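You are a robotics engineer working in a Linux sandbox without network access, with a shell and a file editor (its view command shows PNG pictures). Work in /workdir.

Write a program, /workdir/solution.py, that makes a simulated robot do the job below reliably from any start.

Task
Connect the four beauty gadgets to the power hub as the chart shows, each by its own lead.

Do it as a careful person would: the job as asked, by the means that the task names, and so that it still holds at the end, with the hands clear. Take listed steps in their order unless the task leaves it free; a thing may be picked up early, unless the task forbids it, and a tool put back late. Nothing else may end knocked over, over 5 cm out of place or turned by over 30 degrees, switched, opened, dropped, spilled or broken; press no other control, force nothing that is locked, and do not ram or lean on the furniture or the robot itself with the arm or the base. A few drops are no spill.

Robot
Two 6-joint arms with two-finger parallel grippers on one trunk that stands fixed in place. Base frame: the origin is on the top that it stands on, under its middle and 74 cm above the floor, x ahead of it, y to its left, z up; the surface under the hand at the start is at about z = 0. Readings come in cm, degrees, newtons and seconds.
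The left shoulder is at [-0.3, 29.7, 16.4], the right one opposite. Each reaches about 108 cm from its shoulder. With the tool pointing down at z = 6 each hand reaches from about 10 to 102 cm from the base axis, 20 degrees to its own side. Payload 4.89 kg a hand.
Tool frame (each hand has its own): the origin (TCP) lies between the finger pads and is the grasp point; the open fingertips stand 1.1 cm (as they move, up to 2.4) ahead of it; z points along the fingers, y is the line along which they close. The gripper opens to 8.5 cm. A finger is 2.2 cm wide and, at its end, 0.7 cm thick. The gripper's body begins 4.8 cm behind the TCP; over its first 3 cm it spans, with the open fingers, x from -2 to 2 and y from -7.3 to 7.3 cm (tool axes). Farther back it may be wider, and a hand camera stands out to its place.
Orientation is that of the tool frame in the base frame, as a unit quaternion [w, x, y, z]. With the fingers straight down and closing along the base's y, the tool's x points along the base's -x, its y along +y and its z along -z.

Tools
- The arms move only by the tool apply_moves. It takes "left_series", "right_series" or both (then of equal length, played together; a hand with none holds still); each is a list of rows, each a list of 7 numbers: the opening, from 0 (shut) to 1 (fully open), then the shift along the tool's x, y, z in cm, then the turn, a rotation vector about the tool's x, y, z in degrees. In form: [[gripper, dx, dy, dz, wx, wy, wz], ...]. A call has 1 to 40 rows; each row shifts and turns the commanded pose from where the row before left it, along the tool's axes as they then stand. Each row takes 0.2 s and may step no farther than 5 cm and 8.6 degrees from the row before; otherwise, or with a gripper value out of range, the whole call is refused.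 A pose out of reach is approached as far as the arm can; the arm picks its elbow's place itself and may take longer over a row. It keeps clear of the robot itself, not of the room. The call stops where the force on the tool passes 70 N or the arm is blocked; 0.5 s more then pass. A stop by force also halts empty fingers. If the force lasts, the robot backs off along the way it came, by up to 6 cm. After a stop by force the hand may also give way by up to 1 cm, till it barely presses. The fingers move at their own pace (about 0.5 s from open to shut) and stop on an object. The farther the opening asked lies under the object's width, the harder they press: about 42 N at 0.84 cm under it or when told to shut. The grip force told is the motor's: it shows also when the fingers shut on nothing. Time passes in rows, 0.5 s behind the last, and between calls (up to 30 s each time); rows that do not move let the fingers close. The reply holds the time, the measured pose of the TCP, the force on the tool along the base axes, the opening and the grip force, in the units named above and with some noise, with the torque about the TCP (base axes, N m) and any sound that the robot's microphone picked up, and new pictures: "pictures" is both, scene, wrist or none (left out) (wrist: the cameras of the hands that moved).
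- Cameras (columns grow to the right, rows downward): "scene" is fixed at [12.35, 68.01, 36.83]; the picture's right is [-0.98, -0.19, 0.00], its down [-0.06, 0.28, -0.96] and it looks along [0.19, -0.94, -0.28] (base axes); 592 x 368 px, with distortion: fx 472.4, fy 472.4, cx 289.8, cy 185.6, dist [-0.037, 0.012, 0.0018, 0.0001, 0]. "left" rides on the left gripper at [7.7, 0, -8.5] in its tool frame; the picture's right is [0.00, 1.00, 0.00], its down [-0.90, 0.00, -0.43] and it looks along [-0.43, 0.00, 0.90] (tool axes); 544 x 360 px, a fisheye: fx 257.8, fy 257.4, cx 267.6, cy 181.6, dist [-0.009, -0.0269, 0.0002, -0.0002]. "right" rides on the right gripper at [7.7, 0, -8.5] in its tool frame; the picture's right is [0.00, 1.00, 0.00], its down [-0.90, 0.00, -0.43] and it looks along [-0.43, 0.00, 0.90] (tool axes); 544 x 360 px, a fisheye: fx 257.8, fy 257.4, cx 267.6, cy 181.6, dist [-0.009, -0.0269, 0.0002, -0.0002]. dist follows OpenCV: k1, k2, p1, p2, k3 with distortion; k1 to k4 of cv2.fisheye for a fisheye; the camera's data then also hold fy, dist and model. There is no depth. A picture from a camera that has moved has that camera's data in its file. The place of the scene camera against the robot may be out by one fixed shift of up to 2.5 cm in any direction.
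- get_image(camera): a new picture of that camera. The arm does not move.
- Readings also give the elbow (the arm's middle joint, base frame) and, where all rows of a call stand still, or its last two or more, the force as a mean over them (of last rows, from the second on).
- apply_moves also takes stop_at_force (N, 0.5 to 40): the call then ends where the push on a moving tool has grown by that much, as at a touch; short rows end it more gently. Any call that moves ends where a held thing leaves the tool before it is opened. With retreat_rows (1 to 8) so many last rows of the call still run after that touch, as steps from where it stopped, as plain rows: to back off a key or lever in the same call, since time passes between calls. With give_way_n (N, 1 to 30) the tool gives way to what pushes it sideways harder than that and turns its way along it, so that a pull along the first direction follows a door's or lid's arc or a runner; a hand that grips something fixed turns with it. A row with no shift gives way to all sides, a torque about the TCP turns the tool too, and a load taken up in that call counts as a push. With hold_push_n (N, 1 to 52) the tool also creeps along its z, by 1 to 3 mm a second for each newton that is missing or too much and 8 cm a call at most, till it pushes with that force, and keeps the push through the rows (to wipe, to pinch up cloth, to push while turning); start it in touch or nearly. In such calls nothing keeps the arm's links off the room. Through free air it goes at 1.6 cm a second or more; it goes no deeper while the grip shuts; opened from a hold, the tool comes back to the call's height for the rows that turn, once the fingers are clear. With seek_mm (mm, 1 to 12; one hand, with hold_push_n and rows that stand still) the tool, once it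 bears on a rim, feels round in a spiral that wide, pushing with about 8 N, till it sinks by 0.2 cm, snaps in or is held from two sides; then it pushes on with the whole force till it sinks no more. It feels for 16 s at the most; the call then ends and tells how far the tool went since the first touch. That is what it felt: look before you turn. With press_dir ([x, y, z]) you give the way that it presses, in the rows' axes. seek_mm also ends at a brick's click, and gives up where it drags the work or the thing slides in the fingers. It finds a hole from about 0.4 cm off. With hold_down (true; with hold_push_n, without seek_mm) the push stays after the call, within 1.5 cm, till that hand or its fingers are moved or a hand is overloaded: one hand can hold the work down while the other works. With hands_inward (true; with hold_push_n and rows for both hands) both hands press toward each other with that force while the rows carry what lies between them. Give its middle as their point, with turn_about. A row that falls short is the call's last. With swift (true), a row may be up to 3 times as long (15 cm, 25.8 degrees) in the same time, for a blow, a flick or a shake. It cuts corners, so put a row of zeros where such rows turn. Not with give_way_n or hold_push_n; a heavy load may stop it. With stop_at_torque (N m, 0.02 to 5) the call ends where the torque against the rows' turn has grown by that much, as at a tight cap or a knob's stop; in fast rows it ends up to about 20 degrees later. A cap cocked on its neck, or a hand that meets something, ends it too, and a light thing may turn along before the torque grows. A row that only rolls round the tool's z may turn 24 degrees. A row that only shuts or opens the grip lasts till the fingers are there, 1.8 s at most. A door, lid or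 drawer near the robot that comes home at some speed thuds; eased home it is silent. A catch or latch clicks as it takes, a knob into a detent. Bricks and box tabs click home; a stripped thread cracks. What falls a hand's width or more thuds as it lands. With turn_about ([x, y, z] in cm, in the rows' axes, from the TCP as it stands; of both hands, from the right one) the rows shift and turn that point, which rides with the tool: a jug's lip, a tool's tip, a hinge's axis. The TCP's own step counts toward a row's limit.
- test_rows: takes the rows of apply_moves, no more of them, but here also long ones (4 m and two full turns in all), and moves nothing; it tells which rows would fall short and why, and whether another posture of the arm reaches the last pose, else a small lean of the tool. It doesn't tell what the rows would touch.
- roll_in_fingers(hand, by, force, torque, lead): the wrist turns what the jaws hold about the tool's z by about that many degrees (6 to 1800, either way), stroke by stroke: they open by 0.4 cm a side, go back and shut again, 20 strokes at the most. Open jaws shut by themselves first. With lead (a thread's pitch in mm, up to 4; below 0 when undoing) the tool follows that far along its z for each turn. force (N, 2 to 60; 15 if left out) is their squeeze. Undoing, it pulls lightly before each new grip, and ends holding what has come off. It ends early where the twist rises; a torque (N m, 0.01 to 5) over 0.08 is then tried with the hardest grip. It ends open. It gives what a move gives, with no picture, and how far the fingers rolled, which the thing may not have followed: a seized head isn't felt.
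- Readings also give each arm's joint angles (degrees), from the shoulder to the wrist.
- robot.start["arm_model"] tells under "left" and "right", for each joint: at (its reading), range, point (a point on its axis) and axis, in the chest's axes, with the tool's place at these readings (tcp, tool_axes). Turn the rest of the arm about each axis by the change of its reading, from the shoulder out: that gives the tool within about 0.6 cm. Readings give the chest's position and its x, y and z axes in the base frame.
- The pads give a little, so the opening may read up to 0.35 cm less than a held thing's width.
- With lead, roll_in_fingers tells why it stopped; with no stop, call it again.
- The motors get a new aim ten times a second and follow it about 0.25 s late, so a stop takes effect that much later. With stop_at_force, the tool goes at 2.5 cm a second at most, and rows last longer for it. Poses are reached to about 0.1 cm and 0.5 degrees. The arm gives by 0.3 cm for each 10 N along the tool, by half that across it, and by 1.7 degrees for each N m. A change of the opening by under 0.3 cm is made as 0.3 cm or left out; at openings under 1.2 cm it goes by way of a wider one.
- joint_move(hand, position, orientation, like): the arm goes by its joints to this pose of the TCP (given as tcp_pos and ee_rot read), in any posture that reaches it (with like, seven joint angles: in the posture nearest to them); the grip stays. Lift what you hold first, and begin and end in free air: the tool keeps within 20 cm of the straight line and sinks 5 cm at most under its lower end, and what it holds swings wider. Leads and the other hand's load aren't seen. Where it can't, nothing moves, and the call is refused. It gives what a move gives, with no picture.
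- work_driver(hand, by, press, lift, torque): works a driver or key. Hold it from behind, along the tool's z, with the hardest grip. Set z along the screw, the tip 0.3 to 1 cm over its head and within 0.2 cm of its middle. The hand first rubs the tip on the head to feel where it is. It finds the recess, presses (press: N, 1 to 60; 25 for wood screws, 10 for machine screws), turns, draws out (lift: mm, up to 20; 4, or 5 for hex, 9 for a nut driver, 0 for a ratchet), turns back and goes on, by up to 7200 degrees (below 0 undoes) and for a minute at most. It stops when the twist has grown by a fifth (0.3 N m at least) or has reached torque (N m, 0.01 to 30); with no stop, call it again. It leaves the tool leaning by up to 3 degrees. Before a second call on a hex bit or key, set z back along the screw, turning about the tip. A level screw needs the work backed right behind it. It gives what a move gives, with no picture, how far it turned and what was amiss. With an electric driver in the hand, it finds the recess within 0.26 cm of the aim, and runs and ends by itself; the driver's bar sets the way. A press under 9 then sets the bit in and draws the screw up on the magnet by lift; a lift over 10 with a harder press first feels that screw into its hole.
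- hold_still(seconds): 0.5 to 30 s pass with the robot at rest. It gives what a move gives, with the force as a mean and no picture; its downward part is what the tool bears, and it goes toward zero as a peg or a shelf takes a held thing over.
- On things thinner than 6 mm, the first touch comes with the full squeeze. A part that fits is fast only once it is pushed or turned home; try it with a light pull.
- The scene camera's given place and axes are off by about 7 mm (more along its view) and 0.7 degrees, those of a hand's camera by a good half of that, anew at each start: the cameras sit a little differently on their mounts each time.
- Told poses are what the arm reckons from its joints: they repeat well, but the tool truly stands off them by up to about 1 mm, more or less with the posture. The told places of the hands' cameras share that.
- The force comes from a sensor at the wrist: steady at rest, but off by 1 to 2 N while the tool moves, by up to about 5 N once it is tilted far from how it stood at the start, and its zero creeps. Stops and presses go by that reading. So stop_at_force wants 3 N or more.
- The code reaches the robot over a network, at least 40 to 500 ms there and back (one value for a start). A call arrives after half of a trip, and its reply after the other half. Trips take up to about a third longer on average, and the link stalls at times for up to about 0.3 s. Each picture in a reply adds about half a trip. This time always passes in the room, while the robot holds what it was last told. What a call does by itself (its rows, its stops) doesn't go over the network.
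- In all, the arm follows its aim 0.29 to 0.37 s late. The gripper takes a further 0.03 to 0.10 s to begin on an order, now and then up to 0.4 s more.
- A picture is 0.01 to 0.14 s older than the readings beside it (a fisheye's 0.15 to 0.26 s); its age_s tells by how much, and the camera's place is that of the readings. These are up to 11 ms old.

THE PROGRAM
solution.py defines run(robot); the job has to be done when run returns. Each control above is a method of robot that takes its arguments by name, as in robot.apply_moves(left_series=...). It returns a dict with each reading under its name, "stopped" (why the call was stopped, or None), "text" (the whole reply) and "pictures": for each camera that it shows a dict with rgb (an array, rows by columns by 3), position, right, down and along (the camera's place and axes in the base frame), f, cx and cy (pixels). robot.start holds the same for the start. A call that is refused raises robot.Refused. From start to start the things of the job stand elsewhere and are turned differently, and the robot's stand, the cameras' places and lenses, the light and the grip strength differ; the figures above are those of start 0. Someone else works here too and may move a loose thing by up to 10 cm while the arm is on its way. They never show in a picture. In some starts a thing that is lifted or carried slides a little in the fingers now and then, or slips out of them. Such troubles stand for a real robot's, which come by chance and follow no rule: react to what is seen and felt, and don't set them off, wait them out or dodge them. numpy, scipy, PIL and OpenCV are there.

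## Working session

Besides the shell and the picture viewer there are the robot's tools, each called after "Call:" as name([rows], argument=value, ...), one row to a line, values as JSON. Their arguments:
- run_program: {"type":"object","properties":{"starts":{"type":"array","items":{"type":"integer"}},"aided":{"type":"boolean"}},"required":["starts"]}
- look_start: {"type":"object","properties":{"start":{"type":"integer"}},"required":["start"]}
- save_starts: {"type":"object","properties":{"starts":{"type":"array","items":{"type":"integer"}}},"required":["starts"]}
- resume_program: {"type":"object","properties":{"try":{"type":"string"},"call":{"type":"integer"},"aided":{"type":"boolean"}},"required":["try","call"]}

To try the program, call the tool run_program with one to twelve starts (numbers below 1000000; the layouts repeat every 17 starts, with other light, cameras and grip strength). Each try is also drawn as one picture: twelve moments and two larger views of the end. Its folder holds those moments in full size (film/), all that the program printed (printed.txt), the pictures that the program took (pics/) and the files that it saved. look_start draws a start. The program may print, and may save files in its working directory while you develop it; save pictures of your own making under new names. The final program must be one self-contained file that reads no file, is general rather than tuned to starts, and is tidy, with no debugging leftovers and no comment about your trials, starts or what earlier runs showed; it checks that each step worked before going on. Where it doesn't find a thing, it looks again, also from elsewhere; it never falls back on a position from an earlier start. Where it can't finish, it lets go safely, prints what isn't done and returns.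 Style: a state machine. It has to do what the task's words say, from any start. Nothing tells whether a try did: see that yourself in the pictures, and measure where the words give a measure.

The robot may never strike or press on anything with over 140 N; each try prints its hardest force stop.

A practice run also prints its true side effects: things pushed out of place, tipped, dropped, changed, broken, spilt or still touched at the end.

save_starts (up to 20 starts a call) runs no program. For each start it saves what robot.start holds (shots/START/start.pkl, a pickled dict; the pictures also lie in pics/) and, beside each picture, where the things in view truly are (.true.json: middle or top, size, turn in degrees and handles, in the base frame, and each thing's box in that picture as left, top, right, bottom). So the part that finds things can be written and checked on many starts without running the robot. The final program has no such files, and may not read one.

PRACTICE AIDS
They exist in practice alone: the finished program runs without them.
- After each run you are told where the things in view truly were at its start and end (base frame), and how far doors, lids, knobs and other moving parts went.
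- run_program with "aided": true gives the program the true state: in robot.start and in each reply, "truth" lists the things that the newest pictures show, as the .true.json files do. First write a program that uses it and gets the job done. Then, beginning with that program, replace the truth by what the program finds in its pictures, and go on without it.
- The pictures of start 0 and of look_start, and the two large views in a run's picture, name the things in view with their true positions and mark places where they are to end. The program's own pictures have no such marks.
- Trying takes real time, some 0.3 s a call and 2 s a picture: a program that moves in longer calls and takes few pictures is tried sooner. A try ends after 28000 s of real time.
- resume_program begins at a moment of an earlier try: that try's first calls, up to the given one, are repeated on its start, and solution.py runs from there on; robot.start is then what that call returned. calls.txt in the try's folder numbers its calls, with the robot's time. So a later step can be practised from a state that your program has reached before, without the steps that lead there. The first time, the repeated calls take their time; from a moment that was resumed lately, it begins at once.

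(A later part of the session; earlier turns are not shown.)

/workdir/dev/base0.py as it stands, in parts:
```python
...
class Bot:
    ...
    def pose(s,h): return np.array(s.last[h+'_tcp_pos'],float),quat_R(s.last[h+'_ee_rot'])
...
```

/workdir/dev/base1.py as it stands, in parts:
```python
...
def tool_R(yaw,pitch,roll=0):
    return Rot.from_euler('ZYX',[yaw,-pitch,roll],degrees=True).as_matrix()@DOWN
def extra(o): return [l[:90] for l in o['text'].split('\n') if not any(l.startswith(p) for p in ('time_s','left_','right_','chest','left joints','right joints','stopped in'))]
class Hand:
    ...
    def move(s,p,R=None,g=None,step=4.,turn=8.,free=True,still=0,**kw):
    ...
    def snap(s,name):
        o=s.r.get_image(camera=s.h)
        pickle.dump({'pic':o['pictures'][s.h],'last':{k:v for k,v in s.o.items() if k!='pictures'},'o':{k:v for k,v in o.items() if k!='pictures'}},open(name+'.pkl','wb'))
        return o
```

Call:
run_program(starts=[0], aided=true)

```text
start 0: the program ran to its end; ended at 463 s after 323 calls; force stops 0; side effects: none; picture: runs/006_start0/film.png
truly, at the start (base frame, cm): red lead middle [20.2, -3.4, 0.2]; red plug middle [31.1, -5.7, 0.6], turned -84.0 degrees; red plug middle [30.3, 1.1, 0.6], turned -84.0 degrees; blue lead middle [21.2, 10.3, 0.2]; blue plug middle [30.6, 16.0, 0.5], turned -77.0 degrees; blue plug middle [32.0, 9.4, 0.5], turned -77.0 degrees; black lead middle [21.9, -31.9, 0.2]; black plug middle [32.9, -31.5, 0.6], turned -70.0 degrees; black plug middle [30.6, -25.1, 0.6], turned -70.0 degrees; yellow lead middle [22.6, -18.0, 0.2]; yellow plug middle [32.8, -13.7, 0.5], turned -85.0 degrees; yellow plug middle [33.2, -20.5, 0.5], turned -85.0 degrees; brush washer middle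 [47.5, -33.0, 7.1], turned -90.0 degrees; nail drill middle [47.5, 5.2, 9.4], turned -90.0 degrees; lit mirror middle [47.5, 15.8, 10.5], turned -90.0 degrees; wax warmer middle [47.5, -22.4, 6.3], turned -90.0 degrees
truly, at the end (base frame, cm): red lead middle [28.0, -5.5, 0.8]; red plug middle [41.0, -3.1, 2.9], turned -89.0 degrees; red plug middle [31.8, 2.4, 0.6], turned -60.0 degrees; blue lead middle [28.6, -13.2, 1.1]; blue plug middle [29.6, 3.2, 0.6], turned -20.0 degrees; blue plug middle [41.1, -22.4, 2.9], turned -90.0 degrees; black lead middle [21.9, -31.9, 0.2]; black plug middle [32.9, -31.5, 0.6], turned -70.0 degrees; black plug middle [30.6, -25.1, 0.6], turned -70.0 degrees; yellow lead middle [27.8, -14.5, 0.9]; yellow plug middle [41.2, -13.9, 2.9], turned -90.0 degrees; yellow plug middle [33.3, -20.5, 0.5], turned -91.0 degrees; wax warmer middle [47.6, -22.4, 6.3], turned -90.0 degrees; brush washer middle [47.5, -33.0, 7.1], turned -90.0 degrees; power hub middle [47.6, -8.5, 3.1], turned -90.0 degrees; nail drill middle [47.5, 5.2, 9.4], turned -90.0 degrees
N', 'stops so far: 1']
 push 0.4 [ 0.2  -0.01  0.08] [-6.3 -0.3  2.2] [-0.06, 0.13, -0.05] ['the right forearm leant on something, up to 7 N', 'stops so far: 1']
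 push 0.5 [ 0.2  -0.    0.08] [-8.8  2.6  2.6] [-0.01, 0.14, 0.02] ['the right forearm leant on something, up to 7 N', 'stops so far: 1']
 push 0.6 [0.3  0.01 0.06] [-9.   1.4  2.7] [0.12, 0.15, 0.08] ['the right forearm leant on something, up to 7 N', 'stops so far: 1']
 push 0.7 [0.46 0.02 0.06] [-7.9  2.3  2.3] [-0.02, 0.17, 0.04] ['the right forearm leant on something, up to 7 N', 'stops so far: 1']
 push 0.8 [0.46 0.02 0.06] [-8.1  2.   2.4] [0.01, 0.14, 0.03] ['the right forearm leant on something, up to 7 N', 'stops so far: 1']
 push 0.9 [ 0.56 -0.01  0.07] [-7.3  2.2  3. ] [0.01, 0.27, 0.03] ['the right forearm leant on something, up to 7 N', 'heard: snap', 'stops so far: 1']
 push 1.0 [ 0.57 -0.02  0.07] [-10.5   2.5   3.4] [0.08, 0.32, 0.02] ['the right forearm leant on something, up to 7 N', 'stops so far: 1']
 push 1.1 [ 0.65 -0.01  0.07] [-11.8   1.5   3.2] [0.06, 0.3, 0.03] ['the right forearm leant on something, up to 7 N', 'stops so far: 1']
 push 1.2 [ 0.71 -0.02  0.08] [-11.8   1.8   2.8] [0.06, 0.31, 0.05] ['the right forearm leant on something, up to 7 N', 'stops so far: 1']
 push 1.3 [ 0.71 -0.02  0.08] [-13.4   2.4   3.2] [0.1, 0.34, 0.07] ['the right forearm leant on something, up to 7 N', 'stops so far: 1']
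 push 1.4 [ 0.72 -0.02  0.08] [-15.9   2.4   3.5] [0.07, 0.37, 0.07] ['the right forearm leant on something, up to 7 N', 'stops so far: 1']
 push 1.5 [ 0.72 -0.02  0.08] [-18.2   1.9   3.7] [0.11, 0.46, 0.1] ['the right forearm leant on something, up to 7 N', 'stops so far: 1']
 push 1.6 [ 0.72 -0.02  0.07] [-20.8   1.8   3.7] [0.1, 0.5, 0.1] ['the right forearm leant on something, up to 7 N', 'stops so far: 1']
 push 1.7 [ 0.72 -0.01  0.08] [-23.1   1.8   3.5] [0.08, 0.57, 0.11] ['the right forearm leant on something, up to 7 N', 'stops so far: 1']
 push 1.8 [ 0.72 -0.01  0.08] [-26.8   4.7   4.7] [0.15, 0.65, 0.12] ['the right forearm leant on something, up to 7 N', 'stops so far: 1']
[{'name': 'red plug', 'centre': [41.0, -3.1, 2.9], 'size': [1.2, 1.2, 4.6], 'yaw': -89.0, 'tilt': 91, 'foot_top_z': [2.3, 3.6]}, {'name': 'blue plug', 'centre': [41.1, -22.4, 2.9], 'size': [1.4, 0.9, 4.2], 'yaw': -90.0, 'tilt': 93, 'foot_top_z': [2.4, 3.5]}, {'name': 'yellow plug', 'centre': [41.2, -13.9, 2.9], 'size': [1.8, 1.0, 4.5], 'yaw': -90.0, 'tilt': 92, 'foot_top_z': [2.4, 3.5]}]
```

```bash
cd /workdir; cat runs/006*/printed.txt | sed 's/  */ /g'
```

```text
RESYNC stopped in row 3 (right hand): the arm was blocked; the commanded pose is now the measured one ['the right forearm leant on something, up to 30 N', 'stops so far: 1']
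tip in tool [-2.23269023 0.01839893 2.97744513] 1.16
0 [ 0. -0.25 0. ] [-0.26 -0.29 -0.02] [ 0.05 -0.31 -0.01] [-0.2 -0.3 -0.9] True ['the right forearm leant on something, up to 10 N', 'stops so far: 1']
0 [ 0. -0.2 0. ] [-0.28 -0.2 -0.01] [ 0.07 -0.24 -0.02] [ 0.3 0.2 -0.4] True ['the right forearm leant on something, up to 10 N', 'stops so far: 1']
0 [ 0. -0.15 0. ] [-0.28 -0.14 -0.01] [ 0.07 -0.18 -0. ] [ 0.1 0. -0.9] True ['the right forearm leant on something, up to 10 N', 'stops so far: 1']
0 [ 0. -0.1 0. ] [-0.32 -0.16 -0.01] [ 0.1 -0.11 -0.01] [-0.3 -0.4 -0.3] True ['the right forearm leant on something, up to 10 N', 'stops so far: 1']
0 [ 0. -0.05 0. ] [-0.31 -0.05 0. ] [ 0.11 -0.05 0.01] [ 0.6 0.7 -0.6] True ['the right forearm leant on something, up to 10 N', 'stops so far: 1']
0 [ 0. -0. 0.] [-0.3 -0.06 0.01] [ 0.16 -0.05 0. ] [0.6 0. 0.8] True ['the right forearm leant on something, up to 10 N', 'stops so far: 1']
0 [0. 0.05 0. ] [-0.35 -0.02 -0.01] [0.16 0.04 0.03] [0.1 0.5 0.2] True ['the right forearm leant on something, up to 10 N', 'stops so far: 1']
0 [0. 0.1 0. ] [-0.25 0.05 -0.01] [ 0.18 0.08 -0. ] [0.7 0.1 0. ] True ['the right forearm leant on something, up to 10 N', 'stops so far: 1']
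0 [0. 0.15 0. ] [-0.31 0.12 0.01] [0.19 0.1 0.06] [-0.2 0.5 -0.5] True ['the right forearm leant on something, up to 10 N', 'stops so far: 1']
0 [0. 0.2 0. ] [-0.27 0.22 0.05] [0.13 0.16 0.05] [ 0.1 -0.4 0.7] True ['the right forearm leant on something, up to 10 N', 'stops so far: 1']
0 [0. 0.25 0. ] [-0.3 0.21 0.02] [ 0.08 0.26 -0. ] [ 0.2 0. -0.3] True ['the right forearm leant on something, up to 10 N', 'stops so far: 1']
0 [ 0. 0. -0.3] [-0.27 -0.01 -0.32] [ 0.08 -0. -0.33] [ 0.7 -0.6 -0.5] True ['the right forearm leant on something, up to 10 N', 'stops so far: 1']
0 [ 0. 0. -0.25] [-0.3 0.01 -0.3 ] [ 0.13 -0.03 -0.29] [ 0.1 0.3 -0.9] True ['the right forearm leant on something, up to 10 N', 'stops so far: 1']
0 [ 0. 0. -0.2] [-0.27 -0. -0.2 ] [ 0.13 -0.04 -0.21] [ 0.1 0. -0.6] True ['the right forearm leant on something, up to 10 N', 'stops so far: 1']
0 [ 0. 0. -0.15] [-0.29 -0.03 -0.11] [ 0.17 -0.01 -0.08] [ 0.2 -0.5 -0.2] True ['the right forearm leant on something, up to 10 N', 'stops so far: 1']
0 [ 0. 0. -0.1] [-0.33 0.01 -0.11] [ 0.17 0. -0.13] [-0.1 0.3 -0.5] True ['the right forearm leant on something, up to 10 N', 'stops so far: 1']
0 [ 0. 0. -0.05] [-0.32 0.01 -0.06] [ 0.23 0. -0.04] [ 0.8 1.3 -0.2] True ['the right forearm leant on something, up to 9 N', 'stops so far: 1']
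0 [ 0. 0. -0.] [-0.33 -0.01 -0.06] [ 0.25 0.02 -0.01] [ 1. 0.9 -0.8] True ['the right forearm leant on something, up to 10 N', 'stops so far: 1']
0 [0. 0. 0.05] [-0.35 -0.02 0.06] [ 0.29 -0.01 0.07] [1. 0.6 0.2] True ['the right forearm leant on something, up to 10 N', 'stops so far: 1']
0 [0. 0. 0.1] [-0.31 -0.02 0.17] [0.35 0.01 0.12] [ 0.1 0.7 -1.4] True ['the right forearm leant on something, up to 10 N', 'stops so far: 1']
0 [0. 0. 0.15] [-0.3 -0. 0.21] [0.33 0. 0.17] [-2.3 0.3 -0.9] False ['the right forearm leant on something, up to 9 N', 'stops so far: 1']
0 [0. 0. 0.2] [-0.35 -0.01 0.19] [ 0.32 -0. 0.18] [ 0.8 0.2 -2.3] True ['the right forearm leant on something, up to 10 N', 'stops so far: 1']
0 [0. 0. 0.25] [-0.29 0.01 0.3 ] [0.32 0.04 0.21] [ 0. 0.7 -1.1] True ['the right forearm leant on something, up to 9 N', 'stops so far: 1']
0 [0. 0. 0.3] [-0.31 -0.01 0.32] [0.28 0.02 0.23] [ 1.1 0.6 -1.8] True ['the right forearm leant on something, up to 10 N', 'stops so far: 1']
 push 0.0 [-0.02 -0.02 -0.02] [0.4 0.3 0.2] [-0.04, 0.05, -0.01] ['the right forearm leant on something, up to 9 N', 'stops so far: 1']
 push 0.1 [ 0.08 -0.02 -0.03] [ 0.5 0.4 -0.2] [-0.06, 0.05, -0.03] ['the right forearm leant on something, up to 9 N', 'stops so far: 1']
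 push 0.2 [ 0.18 -0. -0.03] [0. 0. 0.] [-0.02, 0.05, -0.01] ['the right forearm leant on something, up to 9 N', 'stops so far: 1']
 push 0.3 [ 0.23 -0.01 -0.02] [-0.9 0.7 0.1] [-0.13, 0.16, -0.06] ['the right forearm leant on something, up to 9 N', 'stops so far: 1']
 push 0.4 [ 0.24 -0.01 -0.01] [-2.6 0.3 0.2] [-0.1, 0.17, -0.05] ['the right forearm leant on something, up to 9 N', 'stops so far: 1']
 push 0.5 [ 0.26 -0. -0. ] [-6.5 2.8 1. ] [-0.08, 0.15, 0.01] ['the right forearm leant on something, up to 9 N', 'stops so far: 1']
 push 0.6 [0.37 0.01 0.03] [-5.8 2. 1.7] [0.02, 0.17, 0.05] ['the right forearm leant on something, up to 9 N', 'stops so far: 1']
 push 0.7 [0.54 0.01 0.08] [-4.9 2.1 0.8] [0.02, 0.09, 0.05] ['the right forearm leant on something, up to 9 N', 'stops so far: 1']
 push 0.8 [0.56 0.01 0.08] [-6.7 2.7 2.5] [0.03, 0.05, 0.06] ['the right forearm leant on something, up to 9 N', 'stops so far: 1']
 push 0.9 [0.65 0.03 0.08] [-8.4 2.3 2.4] [-0.01, 0.08, 0.03] ['the right forearm leant on something, up to 9 N', 'stops so far: 1']
 push 1.0 [0.69 0.02 0.07] [-8.6 1.3 0.6] [0.03, 0.11, 0.03] ['the right forearm leant on something, up to 9 N', 'stops so far: 1']
 push 1.1 [0.67 0.03 0.06] [-10.1 2.1 2.8] [-0.03, 0.11, 0.03] ['the right forearm leant on something, up to 9 N', 'stops so far: 1']
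 push 1.2 [0.7 0.04 0.06] [-12.2 1.1 1.4] [-0.05, 0.22, 0.0] ['the right forearm leant on something, up to 9 N', 'stops so far: 1']
 push 1.3 [0.7 0.03 0.06] [-15.7 -0.1 1.9] [0.01, 0.33, 0.01] ['the right forearm leant on something, up to 9 N', 'stops so far: 1']
 push 1.4 [0.75 0.03 0.05] [-18.7 3.6 4.9] [-0.05, 0.36, 0.04] ['the right forearm leant on something, up to 9 N', 'stops so far: 1']
 push 1.5 [0.77 0.03 0.06] [-19.4 3.5 4.9] [0.0, 0.35, 0.07] ['the right forearm leant on something, up to 9 N', 'stops so far: 1']
 push 1.6 [0.83 0.02 0.05] [-22.1 3.8 5.5] [-0.11, 0.41, 0.03] ['the right forearm leant on something, up to 9 N', 'stops so far: 1']
 push 1.7 [0.84 0.02 0.05] [-22.9 3.5 5.3] [-0.07, 0.43, 0.03] ['the right forearm leant on something, up to 9 N', 'stops so far: 1']
 push 1.8 [0.85 0.03 0.04] [-25.3 2.9 5.5] [-0.07, 0.47, 0.03] ['the right forearm leant on something, up to 9 N', 'stops so far: 1']
[{'name': 'red plug', 'centre': [41.0, -3.1, 2.9], 'size': [1.2, 1.2, 4.6], 'yaw': -90.0, 'tilt': 93, 'foot_top_z': [2.2, 3.6]}]
tip in tool [-2.14485536 -0.00497351 3.11451633] 1.8
1 [ 0. -0.25 0. ] [-0.3 -0.27 0.02] [ 0.02 -0.31 -0.01] [ 0. 0.5 -0.8] True ['the right forearm leant on something, up to 9 N', 'stops so far: 1']
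1 [ 0. -0.2 0. ] [-0.29 -0.23 -0.02] [ 0.01 -0.23 0.05] [-0.8 0.8 -1.2] True ['the right forearm leant on something, up to 9 N', 'stops so far: 1']
1 [ 0. -0.15 0. ] [-0.28 -0.2 0.04] [ 0.06 -0.12 0.02] [-0.5 0.5 -1.1] True ['the right forearm leant on something, up to 10 N', 'stops so far: 1']
1 [ 0. -0.1 0. ] [-0.28 -0.1 -0.01] [ 0.1 -0.08 0.04] [ 0.4 0.7 -0.7] True ['the right forearm leant on something, up to 9 N', 'stops so far: 1']
1 [ 0. -0.05 0. ] [-0.33 -0.1 0.03] [ 0.08 -0. 0.05] [ 0.1 0.7 -0.4] True ['the right forearm leant on something, up to 9 N', 'stops so far: 1']
1 [ 0. -0. 0.] [-0.29 0.05 0. ] [ 0.03 0.05 -0.02] [-0.9 0.3 -1. ] True ['the right forearm leant on something, up to 9 N', 'stops so far: 1']
1 [0. 0.05 0. ] [-0.27 0.09 -0.03] [ 0.03 0.04 -0.05] [ 0.1 0.7 -0.5] True ['the right forearm leant on something, up to 9 N', 'stops so far: 1']
1 [0. 0.1 0. ] [-0.31 0.05 0.01] [0.13 0.09 0.14] [0.8 0.9 1.7] True ['the right forearm leant on something, up to 10 N', 'stops so far: 1']
1 [0. 0.15 0. ] [-0.33 0.14 0.01] [0.08 0.11 0.09] [-1. 0.1 1.7] True ['the right forearm leant on something, up to 9 N', 'stops so far: 1']
1 [0. 0.2 0. ] [-0.31 0.15 -0.03] [ 0. 0.24 -0.06] [ 0. 0. -0.9] True ['the right forearm leant on something, up to 9 N', 'stops so far: 1']
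1 [0. 0.25 0. ] [-0.31 0.28 -0.05] [ 0.03 0.24 -0.02] [-0.3 -0.1 -1.1] True ['the right forearm leant on something, up to 9 N', 'stops so far: 1']
1 [ 0. 0. -0.3] [-0.35 -0. -0.25] [-0.01 -0.06 -0.26] [-0.6 -0.3 -0.5] True ['the right forearm leant on something, up to 9 N', 'stops so far: 1']
1 [ 0. 0. -0.25] [-0.31 0.01 -0.28] [-0.01 -0.03 -0.28] [-1.1 0.1 -0.3] True ['the right forearm leant on something, up to 9 N', 'stops so far: 1']
1 [ 0. 0. -0.2] [-0.31 0.02 -0.23] [ 0.01 0.01 -0.25] [-0.7 -0.1 -0.6] True ['the right forearm leant on something, up to 9 N', 'stops so far: 1']
1 [ 0. 0. -0.15] [-0.31 0.05 -0.16] [ 0.05 -0.03 -0.11] [-0.2 0.3 -0.1] True ['the right forearm leant on something, up to 9 N', 'stops so far: 1']
1 [ 0. 0. -0.1] [-0.28 -0.01 -0.13] [-0.01 -0.07 0.05] [0.9 0.5 1.8] True ['the right forearm leant on something, up to 9 N', 'stops so far: 1']
1 [ 0. 0. -0.05] [-0.22 -0.01 -0.05] [ 0.01 -0.07 0.07] [ 0.3 -0.1 0.4] True ['the right forearm leant on something, up to 9 N', 'stops so far: 1']
1 [ 0. 0. -0.] [-0.35 -0.01 -0.01] [ 0.01 -0.03 0.05] [ 1.1 -0.2 -0.3] True ['the right forearm leant on something, up to 9 N', 'stops so far: 1']
1 [0. 0. 0.05] [-0.33 -0.01 0.05] [0.19 0.02 0.06] [ 1.6 0.1 -0.5] True ['the right forearm leant on something, up to 9 N', 'stops so far: 1']
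1 [0. 0. 0.1] [-0.35 -0.02 0.05] [-0.02 -0.01 0.08] [ 0.3 0.1 -0.2] True ['the right forearm leant on something, up to 9 N', 'stops so far: 1']
1 [0. 0. 0.15] [-0.31 -0.05 0.13] [ 0.14 -0.04 0.08] [ 0.7 0.1 -4.2] True ['the right forearm leant on something, up to 9 N', 'stops so far: 1']
1 [0. 0. 0.2] [-0.27 -0.02 0.16] [ 0.09 -0.02 0.12] [ 0.8 0.7 -3.5] True ['the right forearm leant on something, up to 9 N', 'stops so far: 1']
1 [0. 0. 0.25] [-0.27 -0.01 0.21] [0.13 0.01 0.16] [ 0.5 -0.7 -3.4] True ['the right forearm leant on something, up to 9 N', 'stops so far: 1']
1 [0. 0. 0.3] [-0.32 0.03 0.3 ] [ 0.32 -0.02 0.18] [ 0.9 -0.1 -2.5] True ['the right forearm leant on something, up to 9 N', 'stops so far: 1']
 push 0.0 [-0.02 0.02 -0.05] [ 1. 0.7 -1.3] [-0.09, 0.05, -0.04] ['the right forearm leant on something, up to 8 N', 'stops so far: 1']
 push 0.1 [ 0.1 -0.05 -0.03] [ 0.4 1.1 -1.3] [-0.14, -0.03, -0.05] ['the right forearm leant on something, up to 9 N', 'stops so far: 1']
 push 0.2 [ 0.15 -0.03 -0.02] [-1.4 0.3 -0.2] [-0.06, 0.05, -0.01] ['the right forearm leant on something, up to 8 N', 'stops so far: 1']
 push 0.3 [ 0.2 -0.02 0.01] [-2.6 0.7 -0.1] [-0.13, 0.01, -0.03] ['the right forearm leant on something, up to 9 N', 'stops so far: 1']
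 push 0.4 [ 0.23 -0.01 0.11] [-3. 0.2 1.5] [-0.03, -0.01, -0.02] ['the right forearm leant on something, up to 9 N', 'stops so far: 1']
 push 0.5 [ 0.29 -0.02 0.11] [-4.2 -0.4 1.8] [0.0, 0.04, -0.02] ['the right forearm leant on something, up to 8 N', 'stops so far: 1']
 push 0.6 [ 0.32 -0.02 0.11] [-6. -0.8 2.4] [0.04, 0.02, 0.0] ['the right forearm leant on something, up to 8 N', 'stops so far: 1']
 push 0.7 [ 0.43 -0.01 0.1 ] [-5.6 0.1 2.1] [-0.02, 0.11, -0.01] ['the right forearm leant on something, up to 9 N', 'stops so far: 1']
 push 0.8 [ 0.43 -0.01 0.1 ] [-8. -1. 2.3] [-0.03, 0.09, -0.04] ['the right forearm leant on something, up to 9 N', 'stops so far: 1']
 push 0.9 [ 0.51 -0.02 0.1 ] [-9.7 1.1 3. ] [0.01, 0.17, 0.03] ['the right forearm leant on something, up to 8 N', 'stops so far: 1']
 push 1.0 [ 0.54 -0.02 0.09] [-10.8 -1. 2.8] [-0.05, 0.16, -0.05] ['the right forearm leant on something, up to 9 N', 'stops so far: 1']
 push 1.1 [ 0.59 -0.04 0.09] [-12.6 0.4 3.6] [0.06, 0.25, 0.04] ['the right forearm leant on something, up to 8 N', 'stops so far: 1']
 push 1.2 [ 0.6 -0.04 0.1 ] [-14.2 1.1 3.6] [0.05, 0.25, 0.05] ['the right forearm leant on something, up to 8 N', 'stops so far: 1']
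 push 1.3 [ 0.9 -0.03 0.1 ] [-8.1 -0.7 2.1] [-0.04, 0.09, -0.04] ['the right forearm leant on something, up to 8 N', 'heard: snap', 'stops so far: 1']
 push 1.4 [ 0.9 -0.02 0.09] [-10.7 -2. 2.7] [0.0, 0.21, -0.04] ['the right forearm leant on something, up to 8 N', 'stops so far: 1']
 push 1.5 [ 1. -0.02 0.13] [-11.6 0.4 3.5] [0.0, 0.27, 0.03] ['the right forearm leant on something, up to 8 N', 'stops so far: 1']
 push 1.6 [ 1.01 -0.03 0.13] [-13.4 -2.3 3.5] [-0.04, 0.38, 0.04] ['the right forearm leant on something, up to 8 N', 'stops so far: 1']
 push 1.7 [ 1.01 -0.02 0.13] [-17.3 0.8 3.9] [0.01, 0.43, 0.07] ['the right forearm leant on something, up to 8 N', 'stops so far: 1']
 push 1.8 [ 1.01 -0.02 0.12] [-17.4 0.4 4. ] [0.07, 0.45, 0.07] ['the right forearm leant on something, up to 8 N', 'stops so far: 1']
[{'name': 'red plug', 'centre': [41.0, -3.1, 2.9], 'size': [1.2, 1.2, 4.6], 'yaw': -89.0, 'tilt': 91, 'foot_top_z': [2.3, 3.6]}, {'name': 'yellow plug', 'centre': [41.2, -13.9, 2.9], 'size': [1.8, 1.0, 4.5], 'yaw': -90.0, 'tilt': 92, 'foot_top_z': [2.3, 3.5]}]
tip in tool [-2.01585316 -0.0256977 3.13235371] 1.4
2 [ 0. -0.25 0. ] [-0.32 -0.27 0.03] [-0. -0.27 0.02] [ 0.4 0.1 -1. ] True ['the right forearm leant on something, up to 8 N', 'stops so far: 1']
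2 [ 0. -0.2 0. ] [-0.31 -0.24 0.03] [-0.01 -0.19 0.03] [-0.5 0.3 -0.4] True ['the right forearm leant on something, up to 8 N', 'stops so far: 1']
2 [ 0. -0.15 0. ] [-0.29 -0.14 -0. ] [-0.01 -0.16 -0.03] [ 0.2 0.1 -1.4] True ['the right forearm leant on something, up to 8 N', 'stops so far: 1']
2 [ 0. -0.1 0. ] [-0.33 -0.14 -0.03] [-0. -0.13 -0.03] [ 0. 0.6 -1.2] True ['the right forearm leant on something, up to 8 N', 'stops so far: 1']
2 [ 0. -0.05 0. ] [-0.31 -0.09 0.06] [-0.02 -0.03 -0.03] [-0.2 0.3 -1.1] True ['the right forearm leant on something, up to 8 N', 'stops so far: 1']
2 [ 0. -0. 0.] [-0.32 0.01 -0.04] [ 0. 0.01 -0.06] [ 0.5 0.3 -0.8] True ['the right forearm leant on something, up to 7 N', 'stops so far: 1']
2 [0. 0.05 0. ] [-0.3 0.09 0.01] [0.07 0.09 0.06] [ 1.6 0. -0.4] True ['the right forearm leant on something, up to 7 N', 'stops so far: 1']
2 [0. 0.1 0. ] [-0.35 0.11 -0.03] [0.05 0.11 0.08] [-0.3 0.1 -0.9] True ['the right forearm leant on something, up to 8 N', 'stops so far: 1']
2 [0. 0.15 0. ] [-0.27 0.11 0.07] [0.04 0.12 0.02] [ 0.5 -0.8 -1.5] True ['the right forearm leant on something, up to 8 N', 'stops so far: 1']
2 [0. 0.2 0. ] [-0.36 0.14 -0.04] [-0.01 0.2 0.04] [ 0. -0.2 -0.5] True ['the right forearm leant on something, up to 8 N', 'stops so far: 1']
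2 [0. 0.25 0. ] [-0.33 0.25 0.04] [-0.03 0.23 -0. ] [-0.6 0.2 -1.3] True ['the right forearm leant on something, up to 8 N', 'stops so far: 1']
2 [ 0. 0. -0.3] [-0.29 0.02 -0.31] [-0.04 0.01 -0.3 ] [-0.2 0.1 -1.7] True ['the right forearm leant on something, up to 8 N', 'stops so far: 1']
2 [ 0. 0. -0.25] [-0.28 -0.04 -0.3 ] [-0.02 0.03 -0.24] [ 0.5 -0.1 -1.4] True ['the right forearm leant on something, up to 8 N', 'stops so far: 1']
2 [ 0. 0. -0.2] [-0.33 -0.02 -0.26] [-0.02 0.04 -0.16] [ 0.4 0.1 -0.8] True ['the right forearm leant on something, up to 8 N', 'stops so far: 1']
2 [ 0. 0. -0.15] [-0.32 -0.02 -0.15] [-0.01 0.06 -0.16] [ 0.4 0.1 -1.3] True ['the right forearm leant on something, up to 8 N', 'stops so far: 1']
2 [ 0. 0. -0.1] [-0.3 0.01 -0.07] [-0.11 0.03 0. ] [0.5 0.1 0.6] True ['the right forearm leant on something, up to 7 N', 'stops so far: 1']
2 [ 0. 0. -0.05] [-0.3 -0.01 -0.09] [-0.1 -0.02 -0.02] [ 0.8 -0.8 -0.3] True ['the right forearm leant on something, up to 7 N', 'stops so far: 1']
2 [ 0. 0. -0.] [-0.33 0.04 0.01] [ 0.11 0.01 -0.01] [ 0.7 -0.5 -1. ] True ['the right forearm leant on something, up to 8 N', 'stops so far: 1']
2 [0. 0. 0.05] [-0.29 0.05 0.08] [ 0.13 -0.01 -0.01] [ 0.8 -0.1 -1.7] True ['the right forearm leant on something, up to 8 N', 'stops so far: 1']
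2 [0. 0. 0.1] [-0.3 -0.04 0.1 ] [-0.16 0.03 -0.02] [ 1.6 -0.4 -2.7] True ['the right forearm leant on something, up to 8 N', 'stops so far: 1']
2 [0. 0. 0.15] [-0.32 -0.02 0.17] [0.04 0. 0.09] [ 0.6 0. -1.9] True ['the right forearm leant on something, up to 8 N', 'stops so far: 1']
2 [0. 0. 0.2] [-0.38 0.01 0.21] [-0.12 -0.02 0.15] [ 0.9 0.3 -3.4] True ['the right forearm leant on something, up to 8 N', 'stops so far: 1']
2 [0. 0. 0.25] [-0.37 0.01 0.19] [ 0.09 -0.01 0.15] [ 0.5 -0.2 -2. ] True ['the right forearm leant on something, up to 8 N', 'stops so far: 1']
2 [0. 0. 0.3] [-0.33 0.05 0.33] [-0.04 -0.01 0.34] [ 0.1 0. -1.1] True ['the right forearm leant on something, up to 7 N', 'stops so far: 1']
 push 0.0 [-0.03 -0.02 0.06] [-1. 0.7 0.7] [-0.11, 0.1, -0.04] ['the right forearm leant on something, up to 7 N', 'stops so far: 1']
 push 0.1 [ 0.01 -0.02 0.05] [-1.7 0.2 2. ] [-0.06, 0.1, -0.03] ['the right forearm leant on something, up to 7 N', 'stops so far: 1']
 push 0.2 [ 0.09 -0.01 0.07] [-4. 0.3 1.7] [-0.11, 0.04, -0.05] ['the right forearm leant on something, up to 7 N', 'stops so far: 1']
 push 0.3 [ 0.13 -0.01 0.07] [-4.4 0.2 2. ] [-0.09, 0.13, -0.04] ['the right forearm leant on something, up to 7 N', 'stops so far: 1']
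 push 0.4 [ 0.2 -0.01 0.08] [-6.3 -0.3 2.2] [-0.06, 0.13, -0.05] ['the right forearm leant on something, up to 7 N', 'stops so far: 1']
 push 0.5 [ 0.2 -0. 0.08] [-8.8 2.6 2.6] [-0.01, 0.14, 0.02] ['the right forearm leant on something, up to 7 N', 'stops so far: 1']
 push 0.6 [0.3 0.01 0.06] [-9. 1.4 2.7] [0.12, 0.15, 0.08] ['the right forearm leant on something, up to 7 N', 'stops so far: 1']
 push 0.7 [0.46 0.02 0.06] [-7.9 2.3 2.3] [-0.02, 0.17, 0.04] ['the right forearm leant on something, up to 7 N', 'stops so far: 1']
 push 0.8 [0.46 0.02 0.06] [-8.1 2. 2.4] [0.01, 0.14, 0.03] ['the right forearm leant on something, up to 7 N', 'stops so far: 1']
 push 0.9 [ 0.56 -0.01 0.07] [-7.3 2.2 3. ] [0.01, 0.27, 0.03] ['the right forearm leant on something, up to 7 N', 'heard: snap', 'stops so far: 1']
 push 1.0 [ 0.57 -0.02 0.07] [-10.5 2.5 3.4] [0.08, 0.32, 0.02] ['the right forearm leant on something, up to 7 N', 'stops so far: 1']
 push 1.1 [ 0.65 -0.01 0.07] [-11.8 1.5 3.2] [0.06, 0.3, 0.03] ['the right forearm leant on something, up to 7 N', 'stops so far: 1']
 push 1.2 [ 0.71 -0.02 0.08] [-11.8 1.8 2.8] [0.06, 0.31, 0.05] ['the right forearm leant on something, up to 7 N', 'stops so far: 1']
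 push 1.3 [ 0.71 -0.02 0.08] [-13.4 2.4 3.2] [0.1, 0.34, 0.07] ['the right forearm leant on something, up to 7 N', 'stops so far: 1']
 push 1.4 [ 0.72 -0.02 0.08] [-15.9 2.4 3.5] [0.07, 0.37, 0.07] ['the right forearm leant on something, up to 7 N', 'stops so far: 1']
 push 1.5 [ 0.72 -0.02 0.08] [-18.2 1.9 3.7] [0.11, 0.46, 0.1] ['the right forearm leant on something, up to 7 N', 'stops so far: 1']
 push 1.6 [ 0.72 -0.02 0.07] [-20.8 1.8 3.7] [0.1, 0.5, 0.1] ['the right forearm leant on something, up to 7 N', 'stops so far: 1']
 push 1.7 [ 0.72 -0.01 0.08] [-23.1 1.8 3.5] [0.08, 0.57, 0.11] ['the right forearm leant on something, up to 7 N', 'stops so far: 1']
 push 1.8 [ 0.72 -0.01 0.08] [-26.8 4.7 4.7] [0.15, 0.65, 0.12] ['the right forearm leant on something, up to 7 N', 'stops so far: 1']
[{'name': 'red plug', 'centre': [41.0, -3.1, 2.9], 'size': [1.2, 1.2, 4.6], 'yaw': -89.0, 'tilt': 91, 'foot_top_z': [2.3, 3.6]}, {'name': 'blue plug', 'centre': [41.1, -22.4, 2.9], 'size': [1.4, 0.9, 4.2], 'yaw': -90.0, 'tilt': 93, 'foot_top_z': [2.4, 3.5]}, {'name': 'yellow plug', 'centre': [41.2, -13.9, 2.9], 'size': [1.8, 1.0, 4.5], 'yaw': -90.0, 'tilt': 92, 'foot_top_z': [2.4, 3.5]}]
```

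```bash
cd /workdir; cat >> dev/base1.py <<'EOF'
def fk(robot,h,q):
    m=robot.start['arm_model'][h]
    R=np.eye(3);t=np.zeros(3);pts=[]
    for i in range(7):
        a=np.array(m['axis'][i]);p=np.array(m['point'][i]); pts.append(R@p+t)
        Ri=Rot.from_rotvec(a*np.radians(q[i]-m['at'][i])).as_matrix()
        t=t+R@(p-Ri@p); R=R@Ri
    c=np.array(robot.start['chest position'])
    return R@np.array(m['tcp'])+t+c, R@np.array(m['tool_axes']).T, np.array(pts)+c
def wxyz(R):
    q=Rot.from_matrix(R).as_quat(); return [float(q[3]),*map(float,q[:3])]
def test(hand,p,R):
    rv=Rot.from_matrix(hand.R.T@R).as_rotvec()
    return hand.r.test_rows(**{hand.h+'_series':[[hand.g,*map(float,hand.R.T@(np.array(p)-hand.p)),*map(float,np.degrees(rv))]]})
EOF
cat dev/base1.py > solution.py; cat >> solution.py <<'EOF'
def run(robot):
    L=Hand(robot,'left'); Rr=Hand(robot,'right')
    L.move([32,10,32],tool_R(0,0))
    q0=np.array(robot.start['right_joint angles'])
    Rr.move([42,Rr.p[1],45]); print(extra(Rr.o))
    q=[15,-5,0,45,100,90,0]
    p,R,pts=fk(robot,'right',q); print(p,R,pts)
    o=robot.joint_move(hand='right',position=[float(v) for v in p],orientation=wxyz(R),like=[float(v) for v in q]); print(o['text'])
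    L.snap('a')
    L.move([35,-8,15],tool_R(0,15))
    o=test(L,[30,25,2.7],tool_R(0,15)); print(o)
    o=test(L,[30,0,2.7],tool_R(0,15)); print(o)
    for yaw in (-30,0,30):
        print('yaw',yaw)
        for x in (40,35,30,25,20,15):
            s=''
            for y in range(30,-51,-5):
                o=test(L,[x,y,2.7],tool_R(yaw,15)); s+=' .' if 'short' not in o['text'] or 'no row' in o['text'].lower() else ' X'
            print(x,s)
EOF
```

```text
(no output)
```

Call:
run_program(starts=[0])

```text
start 0: the program ran to its end; ended at 76 s after 313 calls; force stops 0; side effects: none; picture: runs/007_start0/film.png
truly, at the start (base frame, cm): red lead middle [20.2, -3.4, 0.2]; red plug middle [31.1, -5.7, 0.6], turned -84.0 degrees; red plug middle [30.3, 1.1, 0.6], turned -84.0 degrees; blue lead middle [21.2, 10.3, 0.2]; blue plug middle [30.6, 16.0, 0.5], turned -77.0 degrees; blue plug middle [32.0, 9.4, 0.5], turned -77.0 degrees; black lead middle [21.9, -31.9, 0.2]; black plug middle [32.9, -31.5, 0.6], turned -70.0 degrees; black plug middle [30.6, -25.1, 0.6], turned -70.0 degrees; yellow lead middle [22.6, -18.0, 0.2]; yellow plug middle [32.8, -13.7, 0.5], turned -85.0 degrees; yellow plug middle [33.2, -20.5, 0.5], turned -85.0 degrees; brush washer middle [47.5, -33.0, 7.1], turned -90.0 degrees; nail drill middle [47.5, 5.2, 9.4], turned -90.0 degrees; lit mirror middle [47.5, 15.8, 10.5], turned -90.0 degrees; wax warmer middle [47.5, -22.4, 6.3], turned -90.0 degrees
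truly, at the end (base frame, cm): red lead middle [20.2, -3.4, 0.2]; red plug middle [31.1, -5.7, 0.6], turned -84.0 degrees; red plug middle [30.3, 1.1, 0.6], turned -84.0 degrees; blue lead middle [21.2, 10.3, 0.2]; blue plug middle [30.6, 16.0, 0.5], turned -77.0 degrees; blue plug middle [32.0, 9.4, 0.5], turned -77.0 degrees; black lead middle [21.9, -31.9, 0.2]; black plug middle [32.9, -31.5, 0.6], turned -70.0 degrees; black plug middle [30.6, -25.1, 0.6], turned -70.0 degrees; yellow lead middle [22.6, -18.0, 0.2]; yellow plug middle [32.8, -13.7, 0.5], turned -85.0 degrees; yellow plug middle [33.2, -20.5, 0.5], turned -85.0 degrees; power hub middle [47.5, -8.5, 3.1], turned -90.0 degrees; nail drill middle [47.5, 5.2, 9.4], turned -90.0 degrees; wax warmer middle [47.5, -22.4, 6.3], turned -90.0 degrees; lit mirror middle [47.5, 15.8, 10.5], turned -90.0 degrees
8.36963237 -16.77078039  85.34114203] [[-4.83081394e-01 -2.58781132e-01  8.36461185e-01]
 [-1.29467821e-01  9.65939347e-01  2.24065296e-01]
 [-8.65951326e-01 -5.33197724e-05 -5.00132742e-01]] [[  6.         -42.          16.41      ]
 [  2.42633713 -28.66732459  16.41      ]
 [  2.42633713 -28.66732459  16.41      ]
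 [  2.24325179 -42.2855947   58.75125646]
 [ 26.58510305 -35.75976853  88.77812726]
 [ 23.29707914 -23.49592759  88.77608276]
 [ 36.48911349 -19.95599569  92.43682203]]
time_s: 5.7
left_tcp_pos: [31.98, 10.03, 31.95]
left_ee_rot: [-0.001, -0.002, 1.0, 0.0]
left_wrist_force: [0.3, 0.0, 0.2]
left_moment: [0.01, 0.03, -0.01]
left_width: 8.52
left_grasp_force: 0.1
left_joint angles: [31.9, -13.9, 0.0, 106.0, 92.1, 90.0, 32.1]
left_elbow: [-2.97, 46.8, 57.71]
right_tcp_pos: [48.42, -16.8, 85.31]
right_ee_rot: [0.495, -0.111, 0.86, 0.062]
right_wrist_force: [-2.0, -1.1, -2.5]
right_moment: [0.14, -0.44, 0.01]
right_width: 8.52
right_grasp_force: 0.1
right_joint angles: [15.3, -4.7, 0.0, 44.6, 99.7, 90.6, 0.1]
right_elbow: [2.38, -42.31, 58.79]
chest position: [0.0, -0.0, 16.41]
chest axes: [[1.0, 0.0, 0.0], [0.0, 1.0, 0.0], [0.0, 0.0, 1.0]]
{'stopped': None, 'text': "left hand would fall short: row 1 (row 1: the arm would meet the robot's body; short by 2.1 cm and 0.0 degrees; no clear posture reaches the last pose from here; it does with the tool turned by [-14.0, 0.0, -4.0] degrees about the base axes)", 'left hand would fall short': "row 1 (row 1: the arm would meet the robot's body; short by 2.1 cm and 0.0 degrees; no clear posture reaches the last pose from here; it does with the tool turned by [-14.0, 0.0, -4.0] degrees about the base axes)", 'pictures': {}}
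{'stopped': None, 'text': 'every row is in reach', 'every row is in reach': '', 'pictures': {}}
yaw -30
40  . . . . . . . . . . . . . . . . X
35  X . . . . . . . . . . . . . . . .
30  X X . . . . . . . . . . . . . . X
25  X X X . . . . . . . . . . . . X X
20  X X X X . . . . . . . . . X X X X
15  X X X X . . . . . . . X X X X X X
yaw 0
40  . . . . . . . . . . . . . . . . X
35  X . . . . . . . . . . . . . . . X
30  X X . . . . . . . . . . . . . X X
25  X X X . . . . . . . . . . . X X X
20  X X X . . . . . . . . X X X X X X
15  X X X . . . . . . . X X X X X X X
yaw 30
40  . . . . . . . . . . . . . . . X X
35  . . . . . . . . . . . . . . . X X
30  X . . . . . . . . . . . . . . X X
25  X X . . . . . . . . . . . . X X X
20  X X . . . . . . . . . X X X X X X
15  X X X . . . . . . . X X X X X X X
```

```bash
cd /workdir; cat runs/007*/printed.txt | cut -c1-900
```

```text
[]
[ 48.36963237 -16.77078039  85.34114203] [[-4.83081394e-01 -2.58781132e-01  8.36461185e-01]
 [-1.29467821e-01  9.65939347e-01  2.24065296e-01]
 [-8.65951326e-01 -5.33197724e-05 -5.00132742e-01]] [[  6.         -42.          16.41      ]
 [  2.42633713 -28.66732459  16.41      ]
 [  2.42633713 -28.66732459  16.41      ]
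 [  2.24325179 -42.2855947   58.75125646]
 [ 26.58510305 -35.75976853  88.77812726]
 [ 23.29707914 -23.49592759  88.77608276]
 [ 36.48911349 -19.95599569  92.43682203]]
time_s: 5.7
left_tcp_pos: [31.98, 10.03, 31.95]
left_ee_rot: [-0.001, -0.002, 1.0, 0.0]
left_wrist_force: [0.3, 0.0, 0.2]
left_moment: [0.01, 0.03, -0.01]
left_width: 8.52
left_grasp_force: 0.1
left_joint angles: [31.9, -13.9, 0.0, 106.0, 92.1, 90.0, 32.1]
left_elbow: [-2.97, 46.8, 57.71]
right_tcp_pos: [48.42, -16.8, 85.31]
right_ee_rot: [0.495, -0.111, 0.86, 0.062]
right_wrist_force: [-2.0, -1.1, -2.5]
right_moment: [0.14, -0.44, 0.01]
right_width: 8.52
right_grasp_force: 0.1
right_joint angles: [15.3, -4.7, 0.0, 44.6, 99.7, 90.6, 0.1]
right_elbow: [2.38, -42.31, 58.79]
chest position: [0.0, -0.0, 16.41]
chest axes: [[1.0, 0.0, 0.0], [0.0, 1.0, 0.0], [0.0, 0.0, 1.0]]
{'stopped': None, 'text': "left hand would fall short: row 1 (row 1: the arm would meet the robot's body; short by 2.1 cm and 0.0 degrees; no clear posture reaches the last pose from here; it does with the tool turned by [-14.0, 0.0, -4.0] degrees about the base axes)", 'left hand would fall short': "row 1 (row 1: the arm would meet the robot's body; short by 2.1 cm and 0.0 degrees; no clear posture reaches the last pose from here; it does with the tool turned by [-14.0, 0.0, -4.0] degrees about the base axes)", 'pictures': {}}
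{'stopped': None, 'text': 'every row is in reach', 'every row is in reach': '', 'pictures': {}}
yaw -30
40  . . . . . . . . . . . . . . . . X
35  X . . . . . . . . . . . . . . . .
30  X X . . . . . . . . . . . . . . X
25  X X X . . . . . . . . . . . . X X
20  X X X X . . . . . . . . . X X X X
15  X X X X . . . . . . . X X X X X X
yaw 0
40  . . . . . . . . . . . . . . . . X
35  X . . . . . . . . . . . . . . . X
30  X X . . . . . . . . . . . . . X X
25  X X X . . . . . . . . . . . X X X
20  X X X . . . . . . . . X X X X X X
15  X X X . . . . . . . X X X X X X X
yaw 30
40  . . . . . . . . . . . . . . . X X
35  . . . . . . . . . . . . . . . X X
30  X . . . . . . . . . . . . . . X X
25  X X . . . . . . . . . . . . X X X
20  X X . . . . . . . . . X X X X X X
15  X X X . . . . . . . X X X X X X X
```

```bash
cd /workdir
cat dev/base1.py > solution.py; cat >> solution.py <<'EOF'
def run(robot):
    L=Hand(robot,'left'); Rr=Hand(robot,'right')
    L.move([32,10,32],tool_R(0,0))
    Rr.move([42,Rr.p[1],45])
    q=[15,-5,0,45,100,90,0]
    p,R,pts=fk(robot,'right',q)
    o=robot.joint_move(hand='right',position=[float(v) for v in p],orientation=wxyz(R),like=[float(v) for v in q]); print(extra(o))
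    truth={}
    def snap(n):
        time.sleep(0.2)
        o=L.snap(n)
        for t in o['truth']: truth[(t['name'],tuple(t['centre']))]=t
    for i,y in enumerate((10,-12,-34)):
        L.move([33,y,22],tool_R(0,-20)); snap(f'top{i}')
    for i,y in enumerate((-34,-12,10)):
        L.move([30,y,15],tool_R(0,22)); snap(f'front{i}')
    plugs=[t for t in truth.values() if 'plug' in t['name']]
    rng=np.random.default_rng(int(abs(robot.start['pictures']['scene']['cx'])*10))
    for i,k in enumerate(rng.choice(len(plugs),3,replace=False)):
        t=plugs[k]; R=tool_R(t['yaw']+90,-5)
        L.move(np.array(t['centre'])*[1,1,0]+[0,0,9],R,g=0.35); snap(f'near{i}')
    print(extra(L.o))
    pickle.dump(list(truth.values()),open('truth.pkl','wb'))
EOF
```

```text
(no output)
```

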